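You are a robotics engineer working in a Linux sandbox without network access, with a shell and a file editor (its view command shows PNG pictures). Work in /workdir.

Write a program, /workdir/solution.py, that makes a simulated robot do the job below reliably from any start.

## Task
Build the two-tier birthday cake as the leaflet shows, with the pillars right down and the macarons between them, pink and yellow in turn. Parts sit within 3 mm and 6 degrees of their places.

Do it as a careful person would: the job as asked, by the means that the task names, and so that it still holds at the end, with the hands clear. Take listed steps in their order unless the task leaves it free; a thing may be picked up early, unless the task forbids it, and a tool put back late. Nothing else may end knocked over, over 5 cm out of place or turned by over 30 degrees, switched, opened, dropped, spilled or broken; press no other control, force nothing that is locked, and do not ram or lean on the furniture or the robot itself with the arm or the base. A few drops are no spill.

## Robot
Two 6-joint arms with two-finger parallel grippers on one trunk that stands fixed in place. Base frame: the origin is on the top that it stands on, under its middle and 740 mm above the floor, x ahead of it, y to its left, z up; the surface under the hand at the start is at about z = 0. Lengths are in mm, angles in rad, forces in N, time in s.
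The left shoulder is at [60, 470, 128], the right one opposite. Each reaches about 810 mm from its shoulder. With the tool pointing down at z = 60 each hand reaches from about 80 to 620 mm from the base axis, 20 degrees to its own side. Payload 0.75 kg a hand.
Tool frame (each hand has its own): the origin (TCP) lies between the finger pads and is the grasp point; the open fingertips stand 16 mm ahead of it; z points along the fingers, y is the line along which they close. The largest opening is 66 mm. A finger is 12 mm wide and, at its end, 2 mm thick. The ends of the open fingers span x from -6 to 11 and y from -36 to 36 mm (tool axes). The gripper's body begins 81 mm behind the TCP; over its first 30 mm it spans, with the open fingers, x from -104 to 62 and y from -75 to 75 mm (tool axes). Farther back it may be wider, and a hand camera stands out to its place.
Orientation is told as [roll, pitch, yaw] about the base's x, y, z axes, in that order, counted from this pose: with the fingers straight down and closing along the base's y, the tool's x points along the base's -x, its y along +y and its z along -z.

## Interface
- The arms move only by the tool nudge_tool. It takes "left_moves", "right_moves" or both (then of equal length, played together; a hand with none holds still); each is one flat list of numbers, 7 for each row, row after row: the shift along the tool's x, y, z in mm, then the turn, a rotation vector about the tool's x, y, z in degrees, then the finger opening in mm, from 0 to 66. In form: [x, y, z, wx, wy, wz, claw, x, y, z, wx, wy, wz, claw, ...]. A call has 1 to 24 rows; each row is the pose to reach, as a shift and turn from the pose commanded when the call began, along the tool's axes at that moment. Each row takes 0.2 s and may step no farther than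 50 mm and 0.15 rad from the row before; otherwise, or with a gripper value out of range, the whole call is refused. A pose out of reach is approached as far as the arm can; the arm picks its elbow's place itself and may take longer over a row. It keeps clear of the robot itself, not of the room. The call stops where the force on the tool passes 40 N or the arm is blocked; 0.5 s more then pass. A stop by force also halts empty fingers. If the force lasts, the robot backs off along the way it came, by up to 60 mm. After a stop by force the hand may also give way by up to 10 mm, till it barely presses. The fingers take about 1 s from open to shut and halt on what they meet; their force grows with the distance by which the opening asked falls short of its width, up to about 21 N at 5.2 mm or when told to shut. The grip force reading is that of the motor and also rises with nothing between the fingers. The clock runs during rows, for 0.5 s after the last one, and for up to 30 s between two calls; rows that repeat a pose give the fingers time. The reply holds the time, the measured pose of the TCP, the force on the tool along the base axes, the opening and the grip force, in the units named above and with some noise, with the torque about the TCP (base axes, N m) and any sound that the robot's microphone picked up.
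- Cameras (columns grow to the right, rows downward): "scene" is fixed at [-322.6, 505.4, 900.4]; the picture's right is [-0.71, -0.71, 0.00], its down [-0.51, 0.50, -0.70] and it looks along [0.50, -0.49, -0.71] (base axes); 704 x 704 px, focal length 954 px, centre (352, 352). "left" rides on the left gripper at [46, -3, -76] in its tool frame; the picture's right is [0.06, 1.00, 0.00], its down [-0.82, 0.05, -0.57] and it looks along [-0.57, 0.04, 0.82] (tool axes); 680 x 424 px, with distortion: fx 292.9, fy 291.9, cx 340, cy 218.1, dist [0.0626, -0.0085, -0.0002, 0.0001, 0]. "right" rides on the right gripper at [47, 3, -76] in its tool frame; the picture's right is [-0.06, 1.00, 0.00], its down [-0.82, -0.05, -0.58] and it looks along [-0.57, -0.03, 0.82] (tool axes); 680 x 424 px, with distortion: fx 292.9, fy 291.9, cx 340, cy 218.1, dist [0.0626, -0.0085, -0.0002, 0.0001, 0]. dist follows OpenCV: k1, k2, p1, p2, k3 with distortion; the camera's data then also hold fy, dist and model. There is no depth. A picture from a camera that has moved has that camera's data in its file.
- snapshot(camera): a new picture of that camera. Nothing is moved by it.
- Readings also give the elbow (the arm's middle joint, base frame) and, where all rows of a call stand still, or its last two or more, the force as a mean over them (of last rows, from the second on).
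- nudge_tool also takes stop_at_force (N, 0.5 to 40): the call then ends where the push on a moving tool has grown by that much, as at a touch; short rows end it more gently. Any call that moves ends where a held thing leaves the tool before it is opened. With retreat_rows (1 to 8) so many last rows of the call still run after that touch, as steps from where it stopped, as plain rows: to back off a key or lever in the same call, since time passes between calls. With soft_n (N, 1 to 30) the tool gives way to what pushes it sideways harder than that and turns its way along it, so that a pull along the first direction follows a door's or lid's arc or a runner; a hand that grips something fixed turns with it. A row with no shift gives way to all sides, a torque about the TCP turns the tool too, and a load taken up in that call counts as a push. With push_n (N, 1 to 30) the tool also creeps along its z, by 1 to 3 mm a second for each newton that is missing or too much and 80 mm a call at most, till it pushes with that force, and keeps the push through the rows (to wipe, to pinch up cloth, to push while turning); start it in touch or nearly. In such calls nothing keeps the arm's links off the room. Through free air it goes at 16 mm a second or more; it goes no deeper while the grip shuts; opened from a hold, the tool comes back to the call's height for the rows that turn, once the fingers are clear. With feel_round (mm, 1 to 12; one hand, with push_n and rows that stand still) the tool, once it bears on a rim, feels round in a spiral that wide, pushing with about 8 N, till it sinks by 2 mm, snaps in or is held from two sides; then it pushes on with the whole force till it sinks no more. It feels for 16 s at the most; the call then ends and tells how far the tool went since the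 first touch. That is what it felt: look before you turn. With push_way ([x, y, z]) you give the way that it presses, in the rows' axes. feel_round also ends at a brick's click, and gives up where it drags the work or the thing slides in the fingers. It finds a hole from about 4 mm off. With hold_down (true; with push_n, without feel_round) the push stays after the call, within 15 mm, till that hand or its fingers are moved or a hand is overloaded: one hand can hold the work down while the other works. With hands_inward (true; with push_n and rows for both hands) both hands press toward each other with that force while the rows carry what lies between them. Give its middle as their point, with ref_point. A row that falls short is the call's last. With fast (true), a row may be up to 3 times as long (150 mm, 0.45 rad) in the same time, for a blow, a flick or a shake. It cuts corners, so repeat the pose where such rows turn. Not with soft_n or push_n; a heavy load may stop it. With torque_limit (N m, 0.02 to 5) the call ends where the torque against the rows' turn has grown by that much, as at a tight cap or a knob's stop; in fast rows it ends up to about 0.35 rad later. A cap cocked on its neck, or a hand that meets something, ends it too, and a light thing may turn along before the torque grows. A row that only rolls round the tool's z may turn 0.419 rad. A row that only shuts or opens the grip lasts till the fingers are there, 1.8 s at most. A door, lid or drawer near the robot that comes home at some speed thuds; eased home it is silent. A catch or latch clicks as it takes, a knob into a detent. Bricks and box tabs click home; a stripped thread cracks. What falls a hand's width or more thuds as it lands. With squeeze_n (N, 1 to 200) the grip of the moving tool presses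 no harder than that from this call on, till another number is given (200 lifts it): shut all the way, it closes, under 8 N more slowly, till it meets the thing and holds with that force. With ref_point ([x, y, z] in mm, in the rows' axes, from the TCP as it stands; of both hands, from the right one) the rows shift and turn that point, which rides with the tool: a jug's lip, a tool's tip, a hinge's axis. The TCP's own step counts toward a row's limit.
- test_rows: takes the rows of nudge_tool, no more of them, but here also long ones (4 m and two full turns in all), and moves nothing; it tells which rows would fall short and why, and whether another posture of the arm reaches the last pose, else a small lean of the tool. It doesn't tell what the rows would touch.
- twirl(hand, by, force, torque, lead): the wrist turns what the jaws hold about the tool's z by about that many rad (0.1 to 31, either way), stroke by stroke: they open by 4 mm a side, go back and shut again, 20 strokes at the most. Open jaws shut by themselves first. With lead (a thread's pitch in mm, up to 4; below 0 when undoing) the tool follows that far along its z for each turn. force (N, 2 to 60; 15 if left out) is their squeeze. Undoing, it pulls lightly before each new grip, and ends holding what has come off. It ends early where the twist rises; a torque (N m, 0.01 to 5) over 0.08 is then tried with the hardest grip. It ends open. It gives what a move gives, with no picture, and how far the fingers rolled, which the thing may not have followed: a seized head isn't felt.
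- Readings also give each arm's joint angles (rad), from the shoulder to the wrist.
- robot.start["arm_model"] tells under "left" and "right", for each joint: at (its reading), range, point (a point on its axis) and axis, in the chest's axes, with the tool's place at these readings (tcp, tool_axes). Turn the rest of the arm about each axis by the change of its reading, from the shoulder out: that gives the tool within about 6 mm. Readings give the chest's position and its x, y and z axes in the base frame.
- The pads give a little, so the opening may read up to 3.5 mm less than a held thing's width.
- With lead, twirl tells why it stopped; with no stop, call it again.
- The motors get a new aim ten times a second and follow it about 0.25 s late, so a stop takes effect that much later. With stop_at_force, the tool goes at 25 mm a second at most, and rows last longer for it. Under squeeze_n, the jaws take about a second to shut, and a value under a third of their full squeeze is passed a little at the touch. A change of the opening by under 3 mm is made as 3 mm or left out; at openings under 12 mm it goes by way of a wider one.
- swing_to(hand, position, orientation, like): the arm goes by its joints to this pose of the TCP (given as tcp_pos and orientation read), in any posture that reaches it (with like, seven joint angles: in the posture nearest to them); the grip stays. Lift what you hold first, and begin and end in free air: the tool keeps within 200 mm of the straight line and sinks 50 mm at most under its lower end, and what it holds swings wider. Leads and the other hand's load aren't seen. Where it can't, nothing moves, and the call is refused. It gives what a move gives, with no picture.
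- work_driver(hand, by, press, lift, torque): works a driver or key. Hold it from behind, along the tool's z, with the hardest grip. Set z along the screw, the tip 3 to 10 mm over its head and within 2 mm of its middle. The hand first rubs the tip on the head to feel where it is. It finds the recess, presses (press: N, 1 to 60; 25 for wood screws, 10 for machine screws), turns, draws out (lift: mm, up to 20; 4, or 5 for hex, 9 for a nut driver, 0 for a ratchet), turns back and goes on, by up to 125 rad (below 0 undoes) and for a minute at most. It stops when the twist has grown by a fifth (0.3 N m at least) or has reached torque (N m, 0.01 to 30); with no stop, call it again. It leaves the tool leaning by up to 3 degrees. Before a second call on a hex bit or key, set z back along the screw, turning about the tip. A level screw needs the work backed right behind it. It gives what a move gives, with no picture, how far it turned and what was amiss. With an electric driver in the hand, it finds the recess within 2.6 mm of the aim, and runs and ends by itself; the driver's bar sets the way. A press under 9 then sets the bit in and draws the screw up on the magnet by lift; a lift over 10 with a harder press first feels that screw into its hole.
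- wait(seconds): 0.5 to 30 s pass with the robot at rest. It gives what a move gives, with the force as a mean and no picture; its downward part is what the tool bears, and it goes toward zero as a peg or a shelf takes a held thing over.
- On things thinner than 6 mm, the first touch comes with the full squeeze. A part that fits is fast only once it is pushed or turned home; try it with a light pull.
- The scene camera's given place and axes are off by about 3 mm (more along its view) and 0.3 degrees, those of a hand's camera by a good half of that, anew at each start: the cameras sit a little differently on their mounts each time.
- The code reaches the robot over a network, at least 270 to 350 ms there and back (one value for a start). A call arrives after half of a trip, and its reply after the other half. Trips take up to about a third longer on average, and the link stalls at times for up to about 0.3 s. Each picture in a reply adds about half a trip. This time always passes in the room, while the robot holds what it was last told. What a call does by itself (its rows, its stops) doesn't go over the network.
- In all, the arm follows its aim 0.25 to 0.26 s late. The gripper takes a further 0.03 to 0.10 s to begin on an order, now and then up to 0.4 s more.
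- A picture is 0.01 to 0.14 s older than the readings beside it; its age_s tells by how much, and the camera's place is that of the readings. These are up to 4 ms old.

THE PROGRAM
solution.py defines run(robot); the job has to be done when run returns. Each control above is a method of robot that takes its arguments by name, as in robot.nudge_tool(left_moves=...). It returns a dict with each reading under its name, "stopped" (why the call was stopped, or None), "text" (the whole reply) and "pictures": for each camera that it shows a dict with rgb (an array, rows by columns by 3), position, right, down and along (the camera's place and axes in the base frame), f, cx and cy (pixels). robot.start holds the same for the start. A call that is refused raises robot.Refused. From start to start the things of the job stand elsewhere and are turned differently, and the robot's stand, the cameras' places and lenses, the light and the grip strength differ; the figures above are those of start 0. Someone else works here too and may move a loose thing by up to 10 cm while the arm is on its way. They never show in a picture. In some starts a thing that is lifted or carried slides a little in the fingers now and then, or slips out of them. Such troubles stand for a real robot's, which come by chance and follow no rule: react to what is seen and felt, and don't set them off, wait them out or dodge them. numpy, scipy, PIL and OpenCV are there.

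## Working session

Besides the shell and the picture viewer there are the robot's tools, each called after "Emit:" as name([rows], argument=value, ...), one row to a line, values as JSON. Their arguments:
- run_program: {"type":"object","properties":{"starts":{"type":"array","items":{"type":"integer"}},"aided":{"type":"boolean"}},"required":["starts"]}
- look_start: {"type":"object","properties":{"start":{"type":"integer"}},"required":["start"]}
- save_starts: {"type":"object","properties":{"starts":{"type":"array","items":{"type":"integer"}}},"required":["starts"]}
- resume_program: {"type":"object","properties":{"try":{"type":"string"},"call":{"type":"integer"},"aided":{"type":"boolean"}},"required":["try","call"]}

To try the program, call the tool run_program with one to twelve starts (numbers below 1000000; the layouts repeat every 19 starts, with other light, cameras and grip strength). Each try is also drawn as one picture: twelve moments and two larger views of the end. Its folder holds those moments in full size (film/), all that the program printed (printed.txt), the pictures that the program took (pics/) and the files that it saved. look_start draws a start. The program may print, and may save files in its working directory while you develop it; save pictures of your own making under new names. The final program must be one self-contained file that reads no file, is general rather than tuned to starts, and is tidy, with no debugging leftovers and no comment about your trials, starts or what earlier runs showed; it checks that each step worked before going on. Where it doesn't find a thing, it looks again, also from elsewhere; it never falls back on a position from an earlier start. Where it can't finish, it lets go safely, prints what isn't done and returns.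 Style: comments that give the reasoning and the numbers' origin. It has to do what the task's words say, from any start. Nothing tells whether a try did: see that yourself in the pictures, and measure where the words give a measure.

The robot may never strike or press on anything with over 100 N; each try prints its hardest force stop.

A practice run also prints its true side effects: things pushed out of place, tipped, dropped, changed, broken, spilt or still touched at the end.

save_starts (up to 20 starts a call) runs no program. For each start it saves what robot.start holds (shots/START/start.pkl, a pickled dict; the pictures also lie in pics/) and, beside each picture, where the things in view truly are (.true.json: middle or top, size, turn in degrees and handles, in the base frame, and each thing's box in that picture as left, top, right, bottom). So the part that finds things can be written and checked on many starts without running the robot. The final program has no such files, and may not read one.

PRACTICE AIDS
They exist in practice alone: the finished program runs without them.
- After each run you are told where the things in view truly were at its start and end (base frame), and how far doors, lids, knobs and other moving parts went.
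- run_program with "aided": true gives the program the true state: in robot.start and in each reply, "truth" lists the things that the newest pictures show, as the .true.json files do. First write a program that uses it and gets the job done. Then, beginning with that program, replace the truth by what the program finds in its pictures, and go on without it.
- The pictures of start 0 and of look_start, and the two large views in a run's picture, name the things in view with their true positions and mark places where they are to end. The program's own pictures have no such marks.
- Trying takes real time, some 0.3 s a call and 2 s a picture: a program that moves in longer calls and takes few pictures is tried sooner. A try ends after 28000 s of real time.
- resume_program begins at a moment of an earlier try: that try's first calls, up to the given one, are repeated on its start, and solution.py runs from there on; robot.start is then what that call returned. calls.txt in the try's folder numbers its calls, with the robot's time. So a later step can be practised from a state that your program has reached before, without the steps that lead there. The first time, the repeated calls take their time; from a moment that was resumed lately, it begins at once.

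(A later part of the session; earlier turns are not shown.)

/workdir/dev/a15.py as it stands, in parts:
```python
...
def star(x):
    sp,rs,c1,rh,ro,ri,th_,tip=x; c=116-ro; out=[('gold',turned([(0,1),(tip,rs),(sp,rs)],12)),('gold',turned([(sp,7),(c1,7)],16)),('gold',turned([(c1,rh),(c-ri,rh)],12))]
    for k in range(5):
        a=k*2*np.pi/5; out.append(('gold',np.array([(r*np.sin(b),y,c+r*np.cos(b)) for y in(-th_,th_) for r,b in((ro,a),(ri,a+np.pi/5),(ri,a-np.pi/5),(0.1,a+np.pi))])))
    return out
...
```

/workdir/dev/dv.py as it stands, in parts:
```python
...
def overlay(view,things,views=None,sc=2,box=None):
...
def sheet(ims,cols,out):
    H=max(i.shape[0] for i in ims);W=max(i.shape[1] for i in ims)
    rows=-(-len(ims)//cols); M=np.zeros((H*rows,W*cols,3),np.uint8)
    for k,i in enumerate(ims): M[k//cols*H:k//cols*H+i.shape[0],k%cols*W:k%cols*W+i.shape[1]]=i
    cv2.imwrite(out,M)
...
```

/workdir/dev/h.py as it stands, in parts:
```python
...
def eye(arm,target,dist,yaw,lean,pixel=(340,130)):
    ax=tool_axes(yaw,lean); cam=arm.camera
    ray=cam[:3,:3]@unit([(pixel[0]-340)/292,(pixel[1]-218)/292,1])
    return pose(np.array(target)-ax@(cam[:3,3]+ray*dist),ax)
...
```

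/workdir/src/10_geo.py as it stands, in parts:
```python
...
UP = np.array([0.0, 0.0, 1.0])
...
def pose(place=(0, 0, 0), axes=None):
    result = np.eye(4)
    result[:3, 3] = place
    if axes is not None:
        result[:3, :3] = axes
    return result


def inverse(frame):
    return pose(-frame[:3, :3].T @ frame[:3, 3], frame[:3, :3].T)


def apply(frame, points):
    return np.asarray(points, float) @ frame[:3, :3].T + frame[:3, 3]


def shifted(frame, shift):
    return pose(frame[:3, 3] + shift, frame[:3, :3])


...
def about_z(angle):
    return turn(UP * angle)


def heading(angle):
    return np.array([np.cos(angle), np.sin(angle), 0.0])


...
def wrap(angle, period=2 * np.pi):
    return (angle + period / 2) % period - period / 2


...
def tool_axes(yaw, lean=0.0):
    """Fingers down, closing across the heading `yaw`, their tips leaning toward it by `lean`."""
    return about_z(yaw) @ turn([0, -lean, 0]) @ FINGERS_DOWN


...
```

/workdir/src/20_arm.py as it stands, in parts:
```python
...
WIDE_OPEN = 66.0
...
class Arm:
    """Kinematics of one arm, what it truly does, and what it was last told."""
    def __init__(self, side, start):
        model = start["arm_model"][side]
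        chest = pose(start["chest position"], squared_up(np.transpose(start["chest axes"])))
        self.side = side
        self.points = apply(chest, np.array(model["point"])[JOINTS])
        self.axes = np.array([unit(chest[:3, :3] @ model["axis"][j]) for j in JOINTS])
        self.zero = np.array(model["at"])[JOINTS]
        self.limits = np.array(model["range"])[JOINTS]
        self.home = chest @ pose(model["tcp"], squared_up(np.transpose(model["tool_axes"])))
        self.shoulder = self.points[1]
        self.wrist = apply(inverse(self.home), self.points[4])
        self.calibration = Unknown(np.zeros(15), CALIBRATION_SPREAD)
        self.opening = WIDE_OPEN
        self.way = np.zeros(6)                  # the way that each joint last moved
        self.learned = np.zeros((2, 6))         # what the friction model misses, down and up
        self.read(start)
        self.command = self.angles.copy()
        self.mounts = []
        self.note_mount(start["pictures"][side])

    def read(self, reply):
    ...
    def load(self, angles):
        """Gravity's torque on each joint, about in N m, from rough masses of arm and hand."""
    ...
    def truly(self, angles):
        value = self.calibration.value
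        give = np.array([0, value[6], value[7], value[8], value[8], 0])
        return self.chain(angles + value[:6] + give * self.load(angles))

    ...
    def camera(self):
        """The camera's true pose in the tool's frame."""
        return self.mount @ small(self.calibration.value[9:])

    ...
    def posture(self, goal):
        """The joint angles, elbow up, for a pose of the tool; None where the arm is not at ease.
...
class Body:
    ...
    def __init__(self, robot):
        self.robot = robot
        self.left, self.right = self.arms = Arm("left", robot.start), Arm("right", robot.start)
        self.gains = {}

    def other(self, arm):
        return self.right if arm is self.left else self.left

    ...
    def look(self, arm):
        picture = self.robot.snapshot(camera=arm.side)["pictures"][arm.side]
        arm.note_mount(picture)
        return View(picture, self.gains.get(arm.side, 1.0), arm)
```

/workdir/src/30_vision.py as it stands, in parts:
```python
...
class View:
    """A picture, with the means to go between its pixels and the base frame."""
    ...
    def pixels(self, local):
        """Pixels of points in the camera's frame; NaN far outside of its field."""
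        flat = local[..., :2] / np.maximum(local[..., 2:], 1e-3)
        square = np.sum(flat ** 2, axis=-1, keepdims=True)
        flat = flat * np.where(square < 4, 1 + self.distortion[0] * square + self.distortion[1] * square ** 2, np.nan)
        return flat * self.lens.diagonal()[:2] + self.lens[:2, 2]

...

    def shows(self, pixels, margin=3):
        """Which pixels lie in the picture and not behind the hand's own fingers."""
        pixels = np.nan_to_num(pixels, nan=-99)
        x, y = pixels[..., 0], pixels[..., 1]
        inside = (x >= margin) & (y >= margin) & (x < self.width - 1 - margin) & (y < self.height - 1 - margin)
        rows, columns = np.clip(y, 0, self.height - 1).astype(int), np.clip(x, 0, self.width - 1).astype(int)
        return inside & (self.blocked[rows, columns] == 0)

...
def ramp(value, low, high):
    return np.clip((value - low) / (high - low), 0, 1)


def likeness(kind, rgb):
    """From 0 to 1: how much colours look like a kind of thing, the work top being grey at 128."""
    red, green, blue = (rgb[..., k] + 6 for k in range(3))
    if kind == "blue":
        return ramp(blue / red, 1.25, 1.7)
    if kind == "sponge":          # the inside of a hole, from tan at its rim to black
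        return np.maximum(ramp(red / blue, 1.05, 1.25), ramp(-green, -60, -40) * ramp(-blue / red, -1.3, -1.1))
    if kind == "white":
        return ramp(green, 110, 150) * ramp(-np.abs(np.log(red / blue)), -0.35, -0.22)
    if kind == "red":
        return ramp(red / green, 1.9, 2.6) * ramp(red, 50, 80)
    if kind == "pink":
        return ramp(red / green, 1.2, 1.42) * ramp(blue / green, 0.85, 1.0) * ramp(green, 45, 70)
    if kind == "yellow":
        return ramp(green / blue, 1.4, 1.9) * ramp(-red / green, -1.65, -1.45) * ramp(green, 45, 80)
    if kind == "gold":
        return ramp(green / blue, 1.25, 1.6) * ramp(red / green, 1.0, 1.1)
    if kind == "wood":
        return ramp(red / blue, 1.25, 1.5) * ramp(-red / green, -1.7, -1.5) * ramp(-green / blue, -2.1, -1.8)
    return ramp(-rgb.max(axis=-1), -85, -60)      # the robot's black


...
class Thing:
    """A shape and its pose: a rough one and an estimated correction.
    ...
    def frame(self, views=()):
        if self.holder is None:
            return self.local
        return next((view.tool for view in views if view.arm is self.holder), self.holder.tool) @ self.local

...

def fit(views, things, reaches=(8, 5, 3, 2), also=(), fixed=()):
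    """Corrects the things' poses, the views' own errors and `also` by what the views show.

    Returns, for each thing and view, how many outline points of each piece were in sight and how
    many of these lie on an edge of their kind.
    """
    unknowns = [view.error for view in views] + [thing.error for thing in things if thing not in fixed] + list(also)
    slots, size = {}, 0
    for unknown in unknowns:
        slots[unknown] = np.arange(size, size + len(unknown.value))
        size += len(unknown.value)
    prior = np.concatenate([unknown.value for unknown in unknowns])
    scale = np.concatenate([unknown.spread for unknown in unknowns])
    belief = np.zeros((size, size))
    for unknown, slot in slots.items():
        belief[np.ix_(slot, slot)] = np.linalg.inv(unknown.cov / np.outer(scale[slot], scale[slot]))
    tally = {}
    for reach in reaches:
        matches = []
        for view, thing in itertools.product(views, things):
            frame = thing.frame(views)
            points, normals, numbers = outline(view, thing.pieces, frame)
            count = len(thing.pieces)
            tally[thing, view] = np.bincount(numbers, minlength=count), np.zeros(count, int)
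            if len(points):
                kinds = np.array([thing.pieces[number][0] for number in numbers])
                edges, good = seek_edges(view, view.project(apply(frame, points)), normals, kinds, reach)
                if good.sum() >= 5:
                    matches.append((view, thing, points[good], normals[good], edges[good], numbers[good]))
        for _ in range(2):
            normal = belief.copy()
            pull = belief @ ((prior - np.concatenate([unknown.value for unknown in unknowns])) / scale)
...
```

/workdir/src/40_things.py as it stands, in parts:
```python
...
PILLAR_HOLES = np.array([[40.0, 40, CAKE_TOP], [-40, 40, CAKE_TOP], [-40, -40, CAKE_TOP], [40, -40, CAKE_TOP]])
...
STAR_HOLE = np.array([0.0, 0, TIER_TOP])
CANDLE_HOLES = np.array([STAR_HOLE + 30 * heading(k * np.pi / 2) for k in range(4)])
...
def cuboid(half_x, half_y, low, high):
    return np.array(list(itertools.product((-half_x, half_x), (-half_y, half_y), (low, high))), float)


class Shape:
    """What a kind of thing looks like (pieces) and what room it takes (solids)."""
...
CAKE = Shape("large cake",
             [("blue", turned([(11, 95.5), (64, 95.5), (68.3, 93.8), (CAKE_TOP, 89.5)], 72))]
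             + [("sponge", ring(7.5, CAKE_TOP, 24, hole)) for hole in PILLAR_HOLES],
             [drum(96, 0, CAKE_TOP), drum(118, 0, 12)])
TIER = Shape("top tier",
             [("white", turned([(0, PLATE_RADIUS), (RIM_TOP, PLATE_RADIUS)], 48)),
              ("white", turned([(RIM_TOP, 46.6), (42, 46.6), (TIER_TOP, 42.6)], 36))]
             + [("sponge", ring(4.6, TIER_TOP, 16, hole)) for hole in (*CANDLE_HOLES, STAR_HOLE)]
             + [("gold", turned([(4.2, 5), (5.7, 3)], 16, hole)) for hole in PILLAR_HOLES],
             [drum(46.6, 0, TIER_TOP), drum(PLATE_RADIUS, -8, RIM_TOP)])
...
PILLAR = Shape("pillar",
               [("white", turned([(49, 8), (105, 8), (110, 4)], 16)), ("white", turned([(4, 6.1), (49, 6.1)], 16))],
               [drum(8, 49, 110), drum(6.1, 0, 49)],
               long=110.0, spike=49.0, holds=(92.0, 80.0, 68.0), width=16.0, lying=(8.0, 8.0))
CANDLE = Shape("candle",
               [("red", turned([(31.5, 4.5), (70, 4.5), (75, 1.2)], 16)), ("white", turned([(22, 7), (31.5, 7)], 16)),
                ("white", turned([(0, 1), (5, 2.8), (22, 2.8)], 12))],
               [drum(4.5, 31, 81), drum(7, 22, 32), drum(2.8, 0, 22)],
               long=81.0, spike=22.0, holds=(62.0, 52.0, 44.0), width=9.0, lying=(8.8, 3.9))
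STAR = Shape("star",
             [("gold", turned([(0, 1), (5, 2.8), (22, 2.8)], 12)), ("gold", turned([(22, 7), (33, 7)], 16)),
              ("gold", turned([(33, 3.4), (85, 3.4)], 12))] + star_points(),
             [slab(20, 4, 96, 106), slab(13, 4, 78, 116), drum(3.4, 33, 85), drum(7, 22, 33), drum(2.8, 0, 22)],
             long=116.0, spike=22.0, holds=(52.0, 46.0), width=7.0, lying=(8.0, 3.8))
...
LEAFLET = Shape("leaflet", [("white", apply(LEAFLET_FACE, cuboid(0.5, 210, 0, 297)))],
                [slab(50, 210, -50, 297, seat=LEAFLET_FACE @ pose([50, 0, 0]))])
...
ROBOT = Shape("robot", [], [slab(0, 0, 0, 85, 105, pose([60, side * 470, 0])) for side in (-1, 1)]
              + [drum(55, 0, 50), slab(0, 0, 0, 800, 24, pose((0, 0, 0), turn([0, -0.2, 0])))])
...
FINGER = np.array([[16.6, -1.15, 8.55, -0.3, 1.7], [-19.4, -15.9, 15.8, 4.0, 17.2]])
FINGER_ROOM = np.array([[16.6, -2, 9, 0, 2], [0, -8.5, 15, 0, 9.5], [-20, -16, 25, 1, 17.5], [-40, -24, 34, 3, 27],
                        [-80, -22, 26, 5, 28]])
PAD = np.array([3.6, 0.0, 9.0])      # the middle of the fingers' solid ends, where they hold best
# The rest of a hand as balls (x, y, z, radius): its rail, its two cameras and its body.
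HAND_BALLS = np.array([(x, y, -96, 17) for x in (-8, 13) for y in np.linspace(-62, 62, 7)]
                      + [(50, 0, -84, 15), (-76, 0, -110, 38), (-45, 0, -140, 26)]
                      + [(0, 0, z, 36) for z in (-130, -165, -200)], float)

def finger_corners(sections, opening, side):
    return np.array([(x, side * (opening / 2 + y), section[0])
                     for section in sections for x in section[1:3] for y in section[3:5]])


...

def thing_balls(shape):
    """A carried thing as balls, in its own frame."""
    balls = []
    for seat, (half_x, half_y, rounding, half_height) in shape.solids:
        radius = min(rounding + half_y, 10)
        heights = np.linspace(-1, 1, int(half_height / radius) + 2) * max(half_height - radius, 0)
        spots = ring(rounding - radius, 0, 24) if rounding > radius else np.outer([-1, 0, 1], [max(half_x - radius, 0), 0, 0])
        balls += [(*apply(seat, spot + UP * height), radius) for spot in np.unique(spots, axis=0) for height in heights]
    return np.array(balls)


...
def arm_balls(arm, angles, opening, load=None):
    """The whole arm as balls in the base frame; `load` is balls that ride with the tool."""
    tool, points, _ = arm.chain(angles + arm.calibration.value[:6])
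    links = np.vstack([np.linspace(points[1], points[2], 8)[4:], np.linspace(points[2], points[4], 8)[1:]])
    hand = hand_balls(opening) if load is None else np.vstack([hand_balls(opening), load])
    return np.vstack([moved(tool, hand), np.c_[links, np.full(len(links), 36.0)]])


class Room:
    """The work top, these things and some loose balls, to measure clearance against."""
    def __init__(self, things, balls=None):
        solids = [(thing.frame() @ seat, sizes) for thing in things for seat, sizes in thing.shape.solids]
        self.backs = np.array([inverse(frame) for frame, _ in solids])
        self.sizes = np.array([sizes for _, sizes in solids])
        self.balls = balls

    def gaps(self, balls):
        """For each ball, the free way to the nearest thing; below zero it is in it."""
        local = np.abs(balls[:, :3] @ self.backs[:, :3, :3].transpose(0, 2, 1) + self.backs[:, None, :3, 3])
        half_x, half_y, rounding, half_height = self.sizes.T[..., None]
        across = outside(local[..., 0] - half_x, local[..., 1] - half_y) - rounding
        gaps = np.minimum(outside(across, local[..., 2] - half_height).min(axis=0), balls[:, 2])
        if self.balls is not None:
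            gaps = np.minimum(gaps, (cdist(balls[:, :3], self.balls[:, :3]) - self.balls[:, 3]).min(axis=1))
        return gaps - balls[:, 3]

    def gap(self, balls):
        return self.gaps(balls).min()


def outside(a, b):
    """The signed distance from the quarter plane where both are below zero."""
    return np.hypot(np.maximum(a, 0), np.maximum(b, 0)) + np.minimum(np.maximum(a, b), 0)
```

View /workdir/v/a.png

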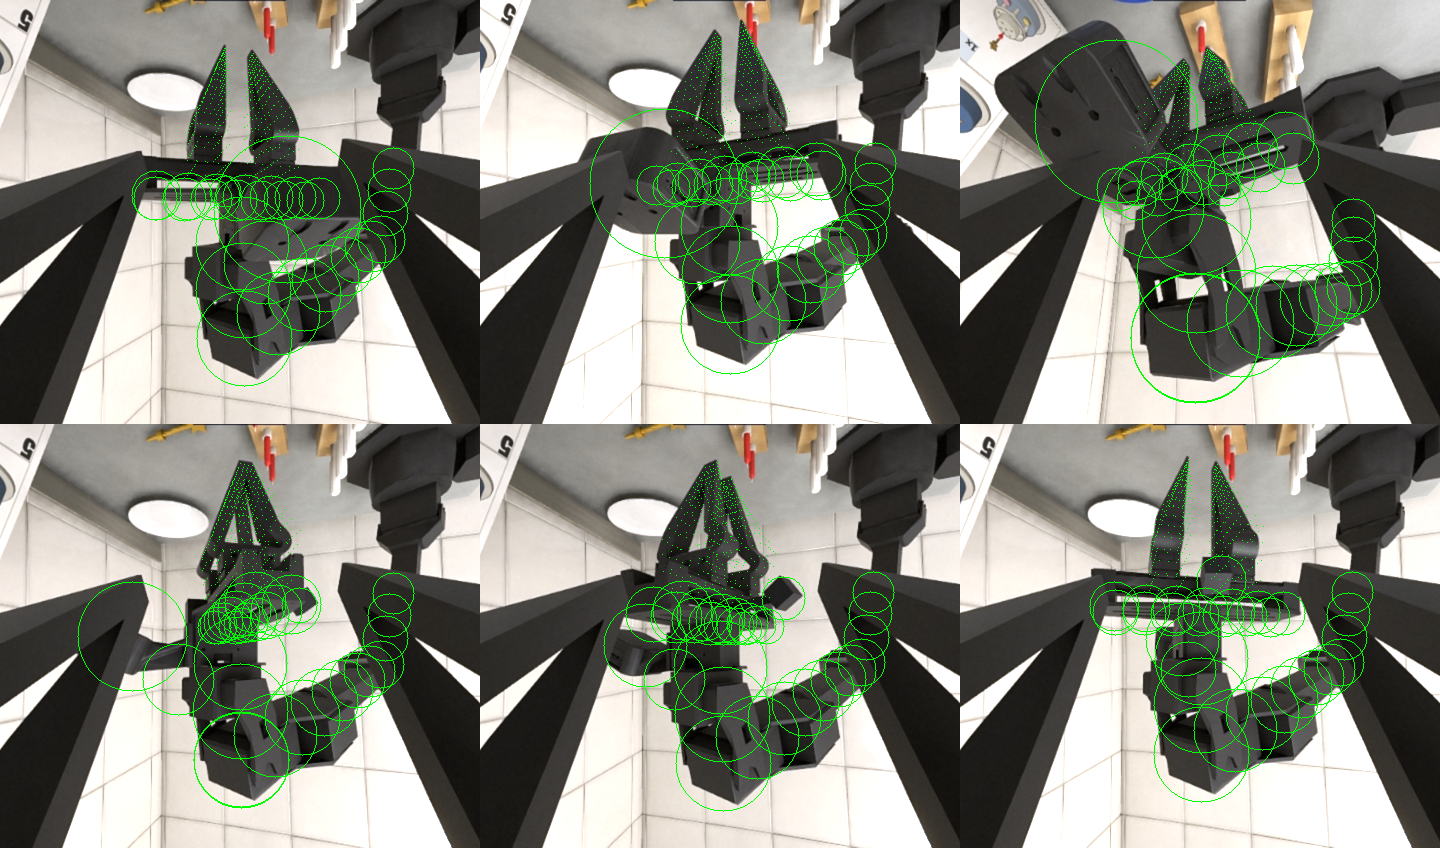

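```bash
cd /workdir && python3 - <<'EOF'
s=open('src/40_things.py').read()
old=s[s.index("HAND_BALLS = "):s.index("def finger_corners")]
s=s.replace(old,'''HAND_BALLS = np.array([(x, y, -88, 20) for x in (-6, 12) for y in np.linspace(-61, 61, 7)]
                      + [(50, 0, -84, 15), (-80, -12, -116, 36), (-80, 12, -116, 36), (-45, 0, -140, 26)]
                      + [(0, 0, z, 36) for z in (-130, -165, -200)], float)


''')
open('src/40_things.py','w').write(s)
EOF
cat > dev/lay.py <<'EOF'
from dv import *
def layout(i):
    T={}
    for f in glob.glob(f'/workdir/shots/{i}/pics/*.true.json'):
        for t in json.load(open(f))['things']: T[(t['name'],tuple(t['centre']))]=t
    D={}
    for (n,_),t in T.items(): D.setdefault(n,[]).append(t)
    return D
def start(i): return pickle.load(open(f'/workdir/shots/{i}/start.pkl','rb'))
def fr(t,z=0,per=2*np.pi): return pose([*t['centre'][:2],z],about_z(wrap(np.radians(t['yaw']),per)))
EOF
cat > dev/a17.py <<'EOF'
from lay import *
S=start(0); arms=[Arm('left',S),Arm('right',S)]
def grip_pose(frame,h,spin,lean):
    ax=tool_axes(spin,lean); return frame@pose(UP*h-ax@PAD,ax)
def best(arm,shape,frame,room,leans,spins,holds):
    out={}
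    for lean in leans:
        b=(-99,)
        for h in holds:
            for sp in spins:
                g=grip_pose(frame,h,np.radians(sp),np.radians(lean)); up=getattr(shape,'spike',0)+14
                ps=[(g,shape.width+8),(g@pose([0,0,-35]),shape.width+8),(shifted(g,UP*up),shape.width+2),(shifted(g,UP*up/2),shape.width+2)]
                qs=[arm.posture(p) for p,_ in ps]
                if any(q is None for q in qs) or abs(qs[0]-qs[2]).max()>1: continue
                c=min(room.gap(arm_balls(arm,q,o)) for q,(_,o) in zip(qs,ps))
                if c>b[0]: b=(round(c),h,sp)
        if b[0]>2: out[lean]=b
    return out
for i in range(19):
    D=layout(i); C=fr(D['large blue cake'][0],0,np.pi/2); cake=Thing(CAKE,C); rob=Thing(ROBOT,np.eye(4)); leaf=Thing(LEAFLET,pose([C[0,3]+185,0,0]))
    P=[Thing(PILLAR,C@pose(h-UP*49)) for h in PILLAR_HOLES]
    base=[cake,rob,leaf]
    print(i,C[:2,3])
    s=lambda o:' '.join('%d:%d'%(k,v[0]) for k,v in o.items())
    print('  pil',' | '.join(s(best(arms[0],PILLAR,P[k].rough,Room(base+P[:k]+P[k+1:]),(0,15,30,45),range(-150,30,30),(92,))) for k in (3,)))
    M=Shape('m',[],[],width=44)
    print('  mac',' | '.join(s(best(arms[1],M,C@pose(72*heading(k*np.pi/2)+UP*70),Room(base+P),(0,10,20,30,40,50),range(-30,200,15),(14,))) for k in range(4)))
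    Tf=C@pose([0,0,131]); tier=Thing(TIER,Tf); star=Thing(STAR,Tf@pose(STAR_HOLE-UP*22)); base+=P+[tier]
    print('  star',' | '.join(s(best(a,STAR,star.rough,Room(base),(-45,-60,-75,55,65,75,90),(-90,90),(50,))) for a in arms))
    K=[Thing(CANDLE,Tf@pose(h-UP*22)) for h in CANDLE_HOLES]
    done=[];o=[]
    for k in (3,0,2,1):
        o.append(s(best(arms[0],CANDLE,K[k].rough,Room(base+[star]+done),(15,30,45,60),range(-180,60,15),(62,46)))); done.append(K[k])
    print('  can',' | '.join(o))
EOF
cd dev && time python3 a17.py
```

```text
0 [265. -46.]
  pil 30:24 45:3
  mac 10:5 20:5 30:5 40:5 50:5 | 10:4 30:5 40:5 | 10:5 20:5 30:5 40:5 50:5 | 10:5 20:5 30:5 40:5 50:5
  star -45:19 -60:19 -75:15 55:19 65:20 75:13 | -45:19 -60:19 -75:15 55:19 65:20 75:13
  can  | 60:4 | 30:3 45:7 60:8 | 15:12 30:17 45:17 60:16
1 [299.  59.]
  pil 0:35 15:34 30:24 45:3
  mac 30:5 40:5 | 40:5 | 10:5 20:5 30:5 40:5 50:5 | 10:5 20:5 30:5 40:5 50:5
  star -45:19 -60:19 -75:15 55:19 65:20 75:13 | -45:19 -60:19 -75:15 55:19 65:20 75:13
  can 45:8 60:13 | 45:4 60:5 | 30:4 45:7 60:8 | 15:12 30:17 45:17 60:16
2 [292. -92.]
  pil 45:3
  mac 10:5 20:5 30:5 40:5 50:5 | 10:4 30:5 40:5 | 10:5 20:5 30:5 40:5 50:5 | 10:5 20:5 30:5 40:5 50:5
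  star -45:19 -60:19 -75:15 55:19 65:20 75:13 | -45:19 -60:19 -75:15 55:19 65:20 75:13
  can  |  | 45:6 60:8 | 30:17 45:17 60:16
3 [328.  19.]
  pil 15:34 30:24 45:3
  mac 30:5 40:5 | 30:5 40:5 | 10:5 20:5 30:5 40:5 50:5 | 10:5 20:5 30:5 40:5 50:5
  star -45:19 -60:19 -75:15 55:19 65:20 75:13 | -45:19 -60:19 -75:15 55:19 65:20 75:13
  can 60:8 | 60:4 | 30:4 45:7 60:8 | 15:12 30:17 45:17 60:16
4 [368.   6.]
  pil 30:24 45:3
  mac 30:5 40:5 | 30:5 40:5 | 10:5 20:5 30:5 40:5 50:5 | 10:5 20:5 30:5 40:5 50:5
  star -45:19 -60:19 -75:15 55:19 65:20 75:13 | -45:19 -60:19 -75:15 55:19 65:20 75:13
  can 60:8 | 60:3 | 30:4 45:7 60:8 | 15:12 30:17 45:17 60:16
5 [223.  12.]
  pil 15:34 30:26 45:23
  mac 10:5 20:4 30:5 40:5 50:5 | 30:5 40:5 | 10:5 20:5 30:5 40:5 50:5 | 10:5 20:5 30:5 40:5 50:5
  star -45:19 -60:19 -75:15 55:19 65:20 75:13 | -45:19 -60:19 -75:15 55:19 65:20 75:13
  can 60:8 | 45:4 60:5 | 30:4 45:7 60:6 | 15:12 30:17 45:17 60:16
6 [364. -35.]
  pil 30:14 45:3
  mac 10:4 30:5 40:5 | 30:5 40:5 | 10:5 20:5 30:5 40:5 50:5 | 10:5 20:5 30:5 40:5 50:5
  star -45:19 -60:19 -75:15 55:19 65:20 75:13 | -45:19 -60:19 -75:15 55:19 65:20 75:13
  can  | 60:3 | 45:6 60:8 | 30:17 45:17 60:16
7 [243.  63.]
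  pil 0:35 15:34 30:26 45:23
  mac 10:4 30:5 40:5 | 30:5 40:5 | 10:5 20:5 30:5 40:5 | 10:5 20:5 30:5 40:5 50:5
  star -45:19 -60:19 -75:15 55:19 65:20 75:13 | -45:19 -60:19 -75:15 55:19 65:20 75:13
  can 45:8 60:13 | 45:4 60:5 | 30:4 45:7 60:8 | 15:12 30:17 45:17 60:16
8 [310.   0.]
  pil 15:29 30:24 45:3
  mac 10:4 30:5 40:5 | 30:5 40:5 | 10:5 20:5 30:5 40:5 50:5 | 10:5 20:5 30:5 40:5 50:5
  star -45:19 -60:19 -75:15 55:19 65:20 75:13 | -45:19 -60:19 -75:15 55:19 65:20 75:13
  can  | 60:4 | 30:4 45:7 60:8 | 15:12 30:17 45:17 60:16
9 [350.  57.]
  pil 15:34 30:24 45:3
  mac 30:5 40:5 | 40:5 | 10:5 20:5 30:5 40:5 50:5 | 10:5 20:5 30:5 40:5 50:5
  star -45:19 -60:19 -75:15 55:19 65:20 75:13 | -45:19 -60:19 -75:15 55:19 65:20 75:13
  can 60:8 | 60:4 | 30:4 45:7 60:8 | 15:12 30:17 45:17 60:16
10 [319. -40.]
  pil 30:24 45:3
  mac 10:4 30:5 40:5 | 10:4 30:5 40:5 | 10:5 20:5 30:5 40:5 50:5 | 10:5 20:5 30:5 40:5 50:5
  star -45:19 -60:19 -75:15 55:19 65:20 75:13 | -45:19 -60:19 -75:15 55:19 65:20 75:13
  can  | 60:3 | 30:3 45:7 60:8 | 15:12 30:17 45:17 60:16
11 [323.   7.]
  pil 30:24 45:3
  mac 10:4 30:5 40:5 | 30:5 40:5 | 10:5 20:5 30:5 40:5 50:5 | 10:5 20:5 30:5 40:5 50:5
  star -45:19 -60:19 -75:15 55:19 65:20 75:13 | -45:19 -60:19 -75:15 55:19 65:20 75:13
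  can 60:8 | 60:3 | 30:4 45:7 60:8 | 15:12 30:17 45:17 60:16
12 [316. -49.]
  pil 30:14 45:3
  mac 10:5 30:5 40:5 | 10:4 30:5 40:5 | 10:5 20:5 30:5 40:5 50:5 | 10:5 20:5 30:5 40:5 50:5
  star -45:19 -60:19 -75:15 55:19 65:20 75:13 | -45:19 -60:19 -75:15 55:19 65:20 75:13
  can  | 60:3 | 30:3 45:7 60:8 | 15:6 30:17 45:17 60:16
13 [318. -31.]
  pil 30:24 45:3
  mac 10:4 30:5 40:5 | 10:4 30:5 40:5 | 10:5 20:5 30:5 40:5 50:5 | 10:5 20:5 30:5 40:5 50:5
  star -45:19 -60:19 -75:15 55:19 65:20 75:13 | -45:19 -60:19 -75:15 55:19 65:20 75:13
  can  | 60:3 | 30:3 45:7 60:8 | 15:12 30:17 45:17 60:16
14 [203. -37.]
  pil 15:34 30:24 45:3
  mac 10:5 20:5 30:5 40:5 50:5 | 10:4 30:5 40:5 | 10:5 20:5 30:5 40:5 | 10:5 20:5 30:5 40:5 50:5
  star -45:19 -60:19 -75:15 55:19 65:20 75:13 | -45:19 -60:19 -75:15 55:19 65:20 75:13
  can  | 60:5 | 30:4 45:7 60:5 | 15:12 30:17 45:17 60:16
15 [254. -12.]
  pil 15:34 30:24 45:3
  mac 10:5 30:5 40:5 50:5 | 10:4 30:5 40:5 | 10:5 20:5 30:5 40:5 50:5 | 10:5 20:5 30:5 40:5 50:5
  star -45:19 -60:19 -75:15 55:19 65:20 75:13 | -45:19 -60:19 -75:15 55:19 65:20 75:13
  can  | 45:4 60:5 | 30:4 45:7 60:8 | 15:12 30:17 45:17 60:16
16 [239.  -4.]
  pil 15:34 30:24 45:3
  mac 10:5 20:5 30:5 40:5 50:5 | 10:4 30:5 40:5 | 10:5 20:5 30:5 40:5 50:5 | 10:5 20:5 30:5 40:5 50:5
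  star -45:19 -60:19 -75:15 55:19 65:20 75:13 | -45:19 -60:19 -75:15 55:19 65:20 75:13
  can 60:8 | 60:4 | 30:4 45:7 60:8 | 15:12 30:17 45:17 60:16
17 [311.  50.]
  pil 15:34 30:24 45:3
  mac 10:4 30:5 40:5 | 40:5 | 10:4 20:4 30:5 40:5 50:5 | 10:5 20:5 30:5 40:5 50:5
  star -45:19 -60:19 -75:15 55:19 65:20 75:13 | -45:19 -75:15 55:19 75:13
  can 45:8 60:13 | 60:3 | 30:4 45:7 60:8 | 15:12 30:17 45:17 60:16
18 [189. -10.]
  pil 15:34 30:26 45:23
  mac 10:5 20:5 30:5 40:5 50:5 | 10:4 30:5 40:5 | 10:5 20:5 30:5 40:5 | 10:5 20:5 30:5 40:5 50:5
  star -45:19 -75:15 55:19 75:13 | -45:19 -60:19 -75:15 55:19 65:20 75:13
  can  | 45:5 60:6 | 30:4 45:7 60:5 | 15:12 30:17 45:17 60:16
real	0m29.397s
user	0m27.538s
sys	0m2.053s
```

```bash
cd /workdir/dev && python3 - <<'EOF'
s=open('a17.py').read()
s=s[:s.index("    print(i,C[:2,3])")]+'''    s=lambda o:' '.join('%d:%d'%(k,v[0]) for k,v in o.items())
    Tf=C@pose([0,0,131]); tier=Thing(TIER,Tf); star=Thing(STAR,Tf@pose(STAR_HOLE-UP*22,about_z(np.pi/2))); base+=P+[tier]
    print(i,C[:2,3],'star',' | '.join(s(best(a,STAR,star.rough,Room(base),(-45,-60,-75,55,65,80),(-90,90),(50,))) for a in arms))
    K=[Thing(CANDLE,Tf@pose(h-UP*22)) for h in CANDLE_HOLES]
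    done=[];o=[]
    for k in (3,0,2,1):
        o.append(s(best(arms[k==3],CANDLE,K[k].rough,Room(base+[star]+done),(15,30,45,60) if k!=3 else (45,60,75,90),range(-180,60,20) if k!=3 else range(-20,200,20),(60,) if k!=3 else (44,)))); done.append(K[k])
    print('    can',' | '.join(o))
'''
open('a18.py','w').write(s)
EOF
python3 a18.py
```

```text
0 [265. -46.] star -45:19 -60:19 -75:15 55:19 65:20 80:9 | -45:19 -60:19 -75:15 55:19 65:20 80:9
    can 45:7 60:7 75:7 90:6 | 45:6 60:11 | 30:15 45:17 60:16 | 
1 [299.  59.] star -45:19 -60:19 -75:15 55:19 65:20 80:9 | -60:19 -75:15 55:19 65:20 80:9
    can 45:7 60:7 75:7 90:6 | 30:6 45:13 60:13 | 15:12 30:17 45:17 60:16 | 
2 [292. -92.] star -60:19 -75:15 65:20 80:9 | -45:19 -60:19 -75:15 55:19 65:20 80:9
    can 45:7 60:7 75:7 90:6 | 60:4 | 30:6 45:15 60:15 | 
3 [328.  19.] star -45:19 -60:19 -75:15 55:19 65:20 80:9 | -45:19 -60:19 -75:15 55:19 65:20 80:9
    can 45:7 60:7 75:7 90:6 | 45:6 60:13 | 15:12 30:17 45:17 60:16 | 
4 [368.   6.] star -45:19 -60:19 -75:15 55:19 65:20 80:9 | -45:19 -60:19 -75:15 55:19 65:20 80:9
    can 45:7 60:7 75:7 90:6 | 60:4 | 30:17 45:17 60:16 | 
5 [223.  12.] star -45:19 -60:15 55:19 65:6 | -45:19 -60:15 55:19 65:6
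    can 45:7 60:7 75:7 90:6 | 30:6 45:13 60:15 | 15:12 30:17 45:17 60:15 | 
6 [364. -35.] star -60:19 -75:15 55:19 65:20 80:9 | -45:19 -60:19 -75:15 55:19 65:20 80:9
    can 45:7 60:7 75:7 90:6 | 60:11 | 30:6 45:15 60:16 | 
7 [243.  63.] star -45:19 -60:19 -75:15 55:19 65:20 80:9 | -60:19 -75:10 65:20 80:5
    can 45:7 60:7 75:7 90:6 | 15:12 30:15 45:15 60:13 | 15:12 30:17 45:17 60:16 | 
8 [310.   0.] star -45:19 -60:19 -75:15 55:19 65:20 80:9 | -45:19 -60:19 -75:15 55:19 65:20 80:9
    can 45:7 60:7 75:7 90:6 | 45:6 60:11 | 15:5 30:17 45:17 60:16 | 
9 [350.  57.] star -45:19 -60:19 -75:15 55:19 65:20 80:9 | -60:19 -75:15 55:19 65:20 80:9
    can 45:7 60:7 75:7 90:6 | 45:6 60:13 | 15:12 30:17 45:17 60:16 | 
10 [319. -40.] star -45:19 -60:19 -75:15 55:19 65:20 80:9 | -45:19 -60:19 -75:15 55:19 65:20 80:9
    can 45:7 60:7 75:7 90:6 | 60:11 | 30:15 45:17 60:16 | 
11 [323.   7.] star -45:19 -60:19 -75:15 55:19 65:20 80:9 | -45:19 -60:19 -75:15 55:19 65:20 80:9
    can 45:7 60:7 75:7 90:6 | 45:6 60:11 | 15:12 30:17 45:17 60:16 | 
12 [316. -49.] star -45:19 -60:19 -75:15 55:19 65:20 80:9 | -45:19 -60:19 -75:15 55:19 65:20 80:9
    can 45:7 60:7 75:7 90:6 | 60:11 | 30:15 45:17 60:16 | 
13 [318. -31.] star -45:19 -60:19 -75:15 55:19 65:20 80:9 | -45:19 -60:19 -75:15 55:19 65:20 80:9
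    can 45:7 60:7 75:7 90:6 | 45:6 60:11 | 30:15 45:17 60:16 | 
14 [203. -37.] star -45:19 55:18 | -45:19 55:18
    can 45:7 60:7 75:7 90:6 | 45:13 60:13 | 15:5 30:17 45:17 60:15 | 
15 [254. -12.] star -45:19 -60:19 -75:15 55:19 65:20 80:9 | -45:19 -60:19 -75:15 55:19 65:20 80:9
    can 45:7 60:7 75:7 90:6 | 30:6 45:13 60:13 | 15:5 30:17 45:17 60:16 | 
16 [239.  -4.] star -45:19 -60:19 -75:7 55:19 65:20 | -45:19 -60:19 -75:5 55:19 65:20
    can 45:7 60:7 75:7 90:6 | 45:13 60:13 | 15:12 30:17 45:17 60:16 | 
17 [311.  50.] star -45:19 -60:19 -75:15 55:19 65:20 80:9 | 
    can 45:7 60:7 75:7 90:6 | 45:6 60:11 | 15:12 30:17 45:17 60:16 | 
18 [189. -10.] star -45:9 55:7 | -45:9 55:7
    can 45:7 60:7 75:7 90:6 | 30:15 45:15 60:15 | 15:12 30:17 45:15 60:13 | 
```

```bash
cd /workdir
python3 - <<'EOF'
s=open('src/30_vision.py').read()
s=s.replace('''    def shows(self, pixels, margin=3):
        """Which pixels lie in the picture and not behind the hand's own fingers."""''','''    def cover(self, corners):
        """Marks what a convex body with these corners hides, with a rim of 2 px."""
        local = apply(inverse(self.camera), corners)
        if local[:, 2].max() < 3:
            return
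        flat = cv2.convexHull((local[:, :2] / np.maximum(local[:, 2:], 3)).astype(np.float32))
        area, part = cv2.intersectConvexConvex(flat, np.float32([[-1.3, -0.9], [1.3, -0.9], [1.3, 0.9], [-1.3, 0.9]]))
        if area > 0:
            border = np.linspace(part[:, 0], np.roll(part[:, 0], -1, axis=0), 8, axis=1).reshape(-1, 2)
            border = self.pixels(np.c_[border, np.ones(len(border))]).round().astype(np.int32)
            cv2.fillPoly(self.blocked, [border], 1)
            cv2.polylines(self.blocked, [border], True, 1, 4)

    def shows(self, pixels, margin=3):
        """Which pixels lie in the picture and not behind the robot."""''')
s=s.replace("def fit(views, things, reaches=(8, 5, 3, 2), also=(), fixed=()):","def fit(views, things, reaches=(8, 5, 3, 2), also=(), fixed=(), room=None):")
s=s.replace('''            count = len(thing.pieces)
''','''            if room and len(points):
                open_to_view = room.in_sight(view.camera[:3, 3], apply(frame, points), thing)
                points, normals, numbers = points[open_to_view], normals[open_to_view], numbers[open_to_view]
            count = len(thing.pieces)
''')
s=s.replace('''        return ramp(green, 110, 150) * ramp''','''        return ramp(green, 90, 130) * ramp''')
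s=s.replace('''    Returns, for each thing and view, how many outline points of each piece were in sight and how
    many of these lie on an edge of their kind.
''','''    Returns, for each thing and view, how many outline points of each piece were in sight (not
    hidden in the room) and how many of these lie on an edge of their kind.
''')
s=s.rstrip()+'''


def agreement(tally, thing, pieces=slice(None)):
    """The share of the thing's outline, as far as it is in sight, that the pictures bear out."""
    counts = np.array([np.array(pair)[:, pieces].sum(axis=1) for (seen, _), pair in tally.items() if seen is thing])
    in_sight, borne_out = counts.sum(axis=0)
    return borne_out / max(in_sight, 12)


'''
open('src/30_vision.py','w').write(s)

s=open('src/40_things.py').read()
s=s.replace('''        self.balls = balls

    def gaps(self, balls):
        """For each ball, the free way to the nearest thing; below zero it is in it."""
        local = np.abs(balls[:, :3] @ self.backs[:, :3, :3].transpose(0, 2, 1) + self.backs[:, None, :3, 3])
        half_x, half_y, rounding, half_height = self.sizes.T[..., None]
        across = outside(local[..., 0] - half_x, local[..., 1] - half_y) - rounding
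        gaps = np.minimum(outside(across, local[..., 2] - half_height).min(axis=0), balls[:, 2])
        if self.balls is not None:
            gaps = np.minimum(gaps, (cdist(balls[:, :3], self.balls[:, :3]) - self.balls[:, 3]).min(axis=1))
        return gaps - balls[:, 3]

    def gap(self, balls):
        return self.gaps(balls).min()
''','''        self.owners = [thing for thing in things for _ in thing.shape.solids]
        self.balls = balls

    def distances(self, points, solids=slice(None)):
        """From each of these solids to each point; below zero the point is in it."""
        backs = self.backs[solids]
        local = np.abs(points @ backs[:, :3, :3].transpose(0, 2, 1) + backs[:, None, :3, 3])
        half_x, half_y, rounding, half_height = self.sizes[solids].T[..., None]
        across = outside(local[..., 0] - half_x, local[..., 1] - half_y) - rounding
        return outside(across, local[..., 2] - half_height)

    def gaps(self, balls):
        """For each ball, the free way to the nearest thing, or to the work top."""
        gaps = np.minimum(self.distances(balls[:, :3]).min(axis=0), balls[:, 2])
        if self.balls is not None:
            gaps = np.minimum(gaps, (cdist(balls[:, :3], self.balls[:, :3]) - self.balls[:, 3]).min(axis=1))
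        return gaps - balls[:, 3]

    def gap(self, balls):
        return self.gaps(balls).min()

    def in_sight(self, eye, points, owner=None):
        """Which points an eye sees, by walking along each line of sight as far as is surely free."""
        lengths = np.linalg.norm(eye - points, axis=1)
        ways, seen = np.full(len(points), 0.5), np.ones(len(points), bool)
        # A thing's outline grazes its own solids, so these have to be entered by 2 mm to hide it.
        slack = np.array([2.0 * (thing is owner) for thing in self.owners])[:, None]
        for _ in range(22):
            free = (self.distances(points + (eye - points) * np.minimum(ways / lengths, 1)[:, None]) + slack).min(axis=0)
            seen &= free > -0.8
            ways += np.maximum(free, 2.5)
        return seen
''')
s=s.replace('''def thing_balls(shape):''','''def arm_bodies(arm, own):
    """The corners of convex bodies that make up the arm, or in its own pictures just the fingers."""
    tool, points, _ = arm.truly(arm.angles)
    bodies = [apply(tool, finger_corners(sections, arm.gap, side))
              for sections in (FINGER, FINGER_ROOT) for side in (-1, 1)]
    if not own:
        cube = cuboid(1, 1, -1, 1)
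        bodies += [apply(tool, ball[:3] + cube * ball[3]) for ball in HAND_BALLS]
        bodies += [np.vstack([points[j] + 35 * cube, points[k] + 35 * cube]) for j, k in ((1, 2), (2, 4))]
    return bodies


def thing_balls(shape):''')
s=s.replace('''FINGER_ROOM = ''','''FINGER_ROOT = np.array([[-19.4, -15.9, 15.8, 4.0, 17.2], [-40, -24.5, 31.5, 6.5, 28], [-68, -24.5, 30, 8, 30]])
FINGER_ROOM = ''')
open('src/40_things.py','w').write(s)

s=open('src/20_arm.py').read()
s=s.replace('''        return View(picture, self.gains.get(arm.side, 1.0), arm)
''','''        view = View(picture, arm.gain, arm)
        for body in arm_bodies(arm, True) + arm_bodies(self.other(arm), False):
            view.cover(body)
        return view
''').replace("        self.gains = {}\n","").replace("        self.opening = WIDE_OPEN\n","        self.opening = WIDE_OPEN\n        self.held = None\n        self.gain = 1.0                         # what makes the work top grey in its camera\n")
open('src/20_arm.py','w').write(s)
EOF
cat > dev/a19.py <<'EOF'
from dv import *
arms,V,T=load('/workdir/v/s3b.pkl'); L,Rt=arms
ims=[]
for v in V['own'][1::3]:
    a=v.arm; a.angles=v.angles; a.gap=v.gap
    for b in arm_bodies(a,True): v.cover(b)
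    ims.append(overlay(v,[],sc=.66))
v,q,gap=V['hand'][6]; L.angles=q; L.gap=gap; Rt.angles=v.angles; Rt.gap=66
for b in arm_bodies(Rt,True)+arm_bodies(L,False): v.cover(b)
ims.append(overlay(v,[],sc=.66)); sheet(ims,3,'/workdir/v/a.png')
EOF
cd dev && python3 a19.py
```

```text
(no output)
```

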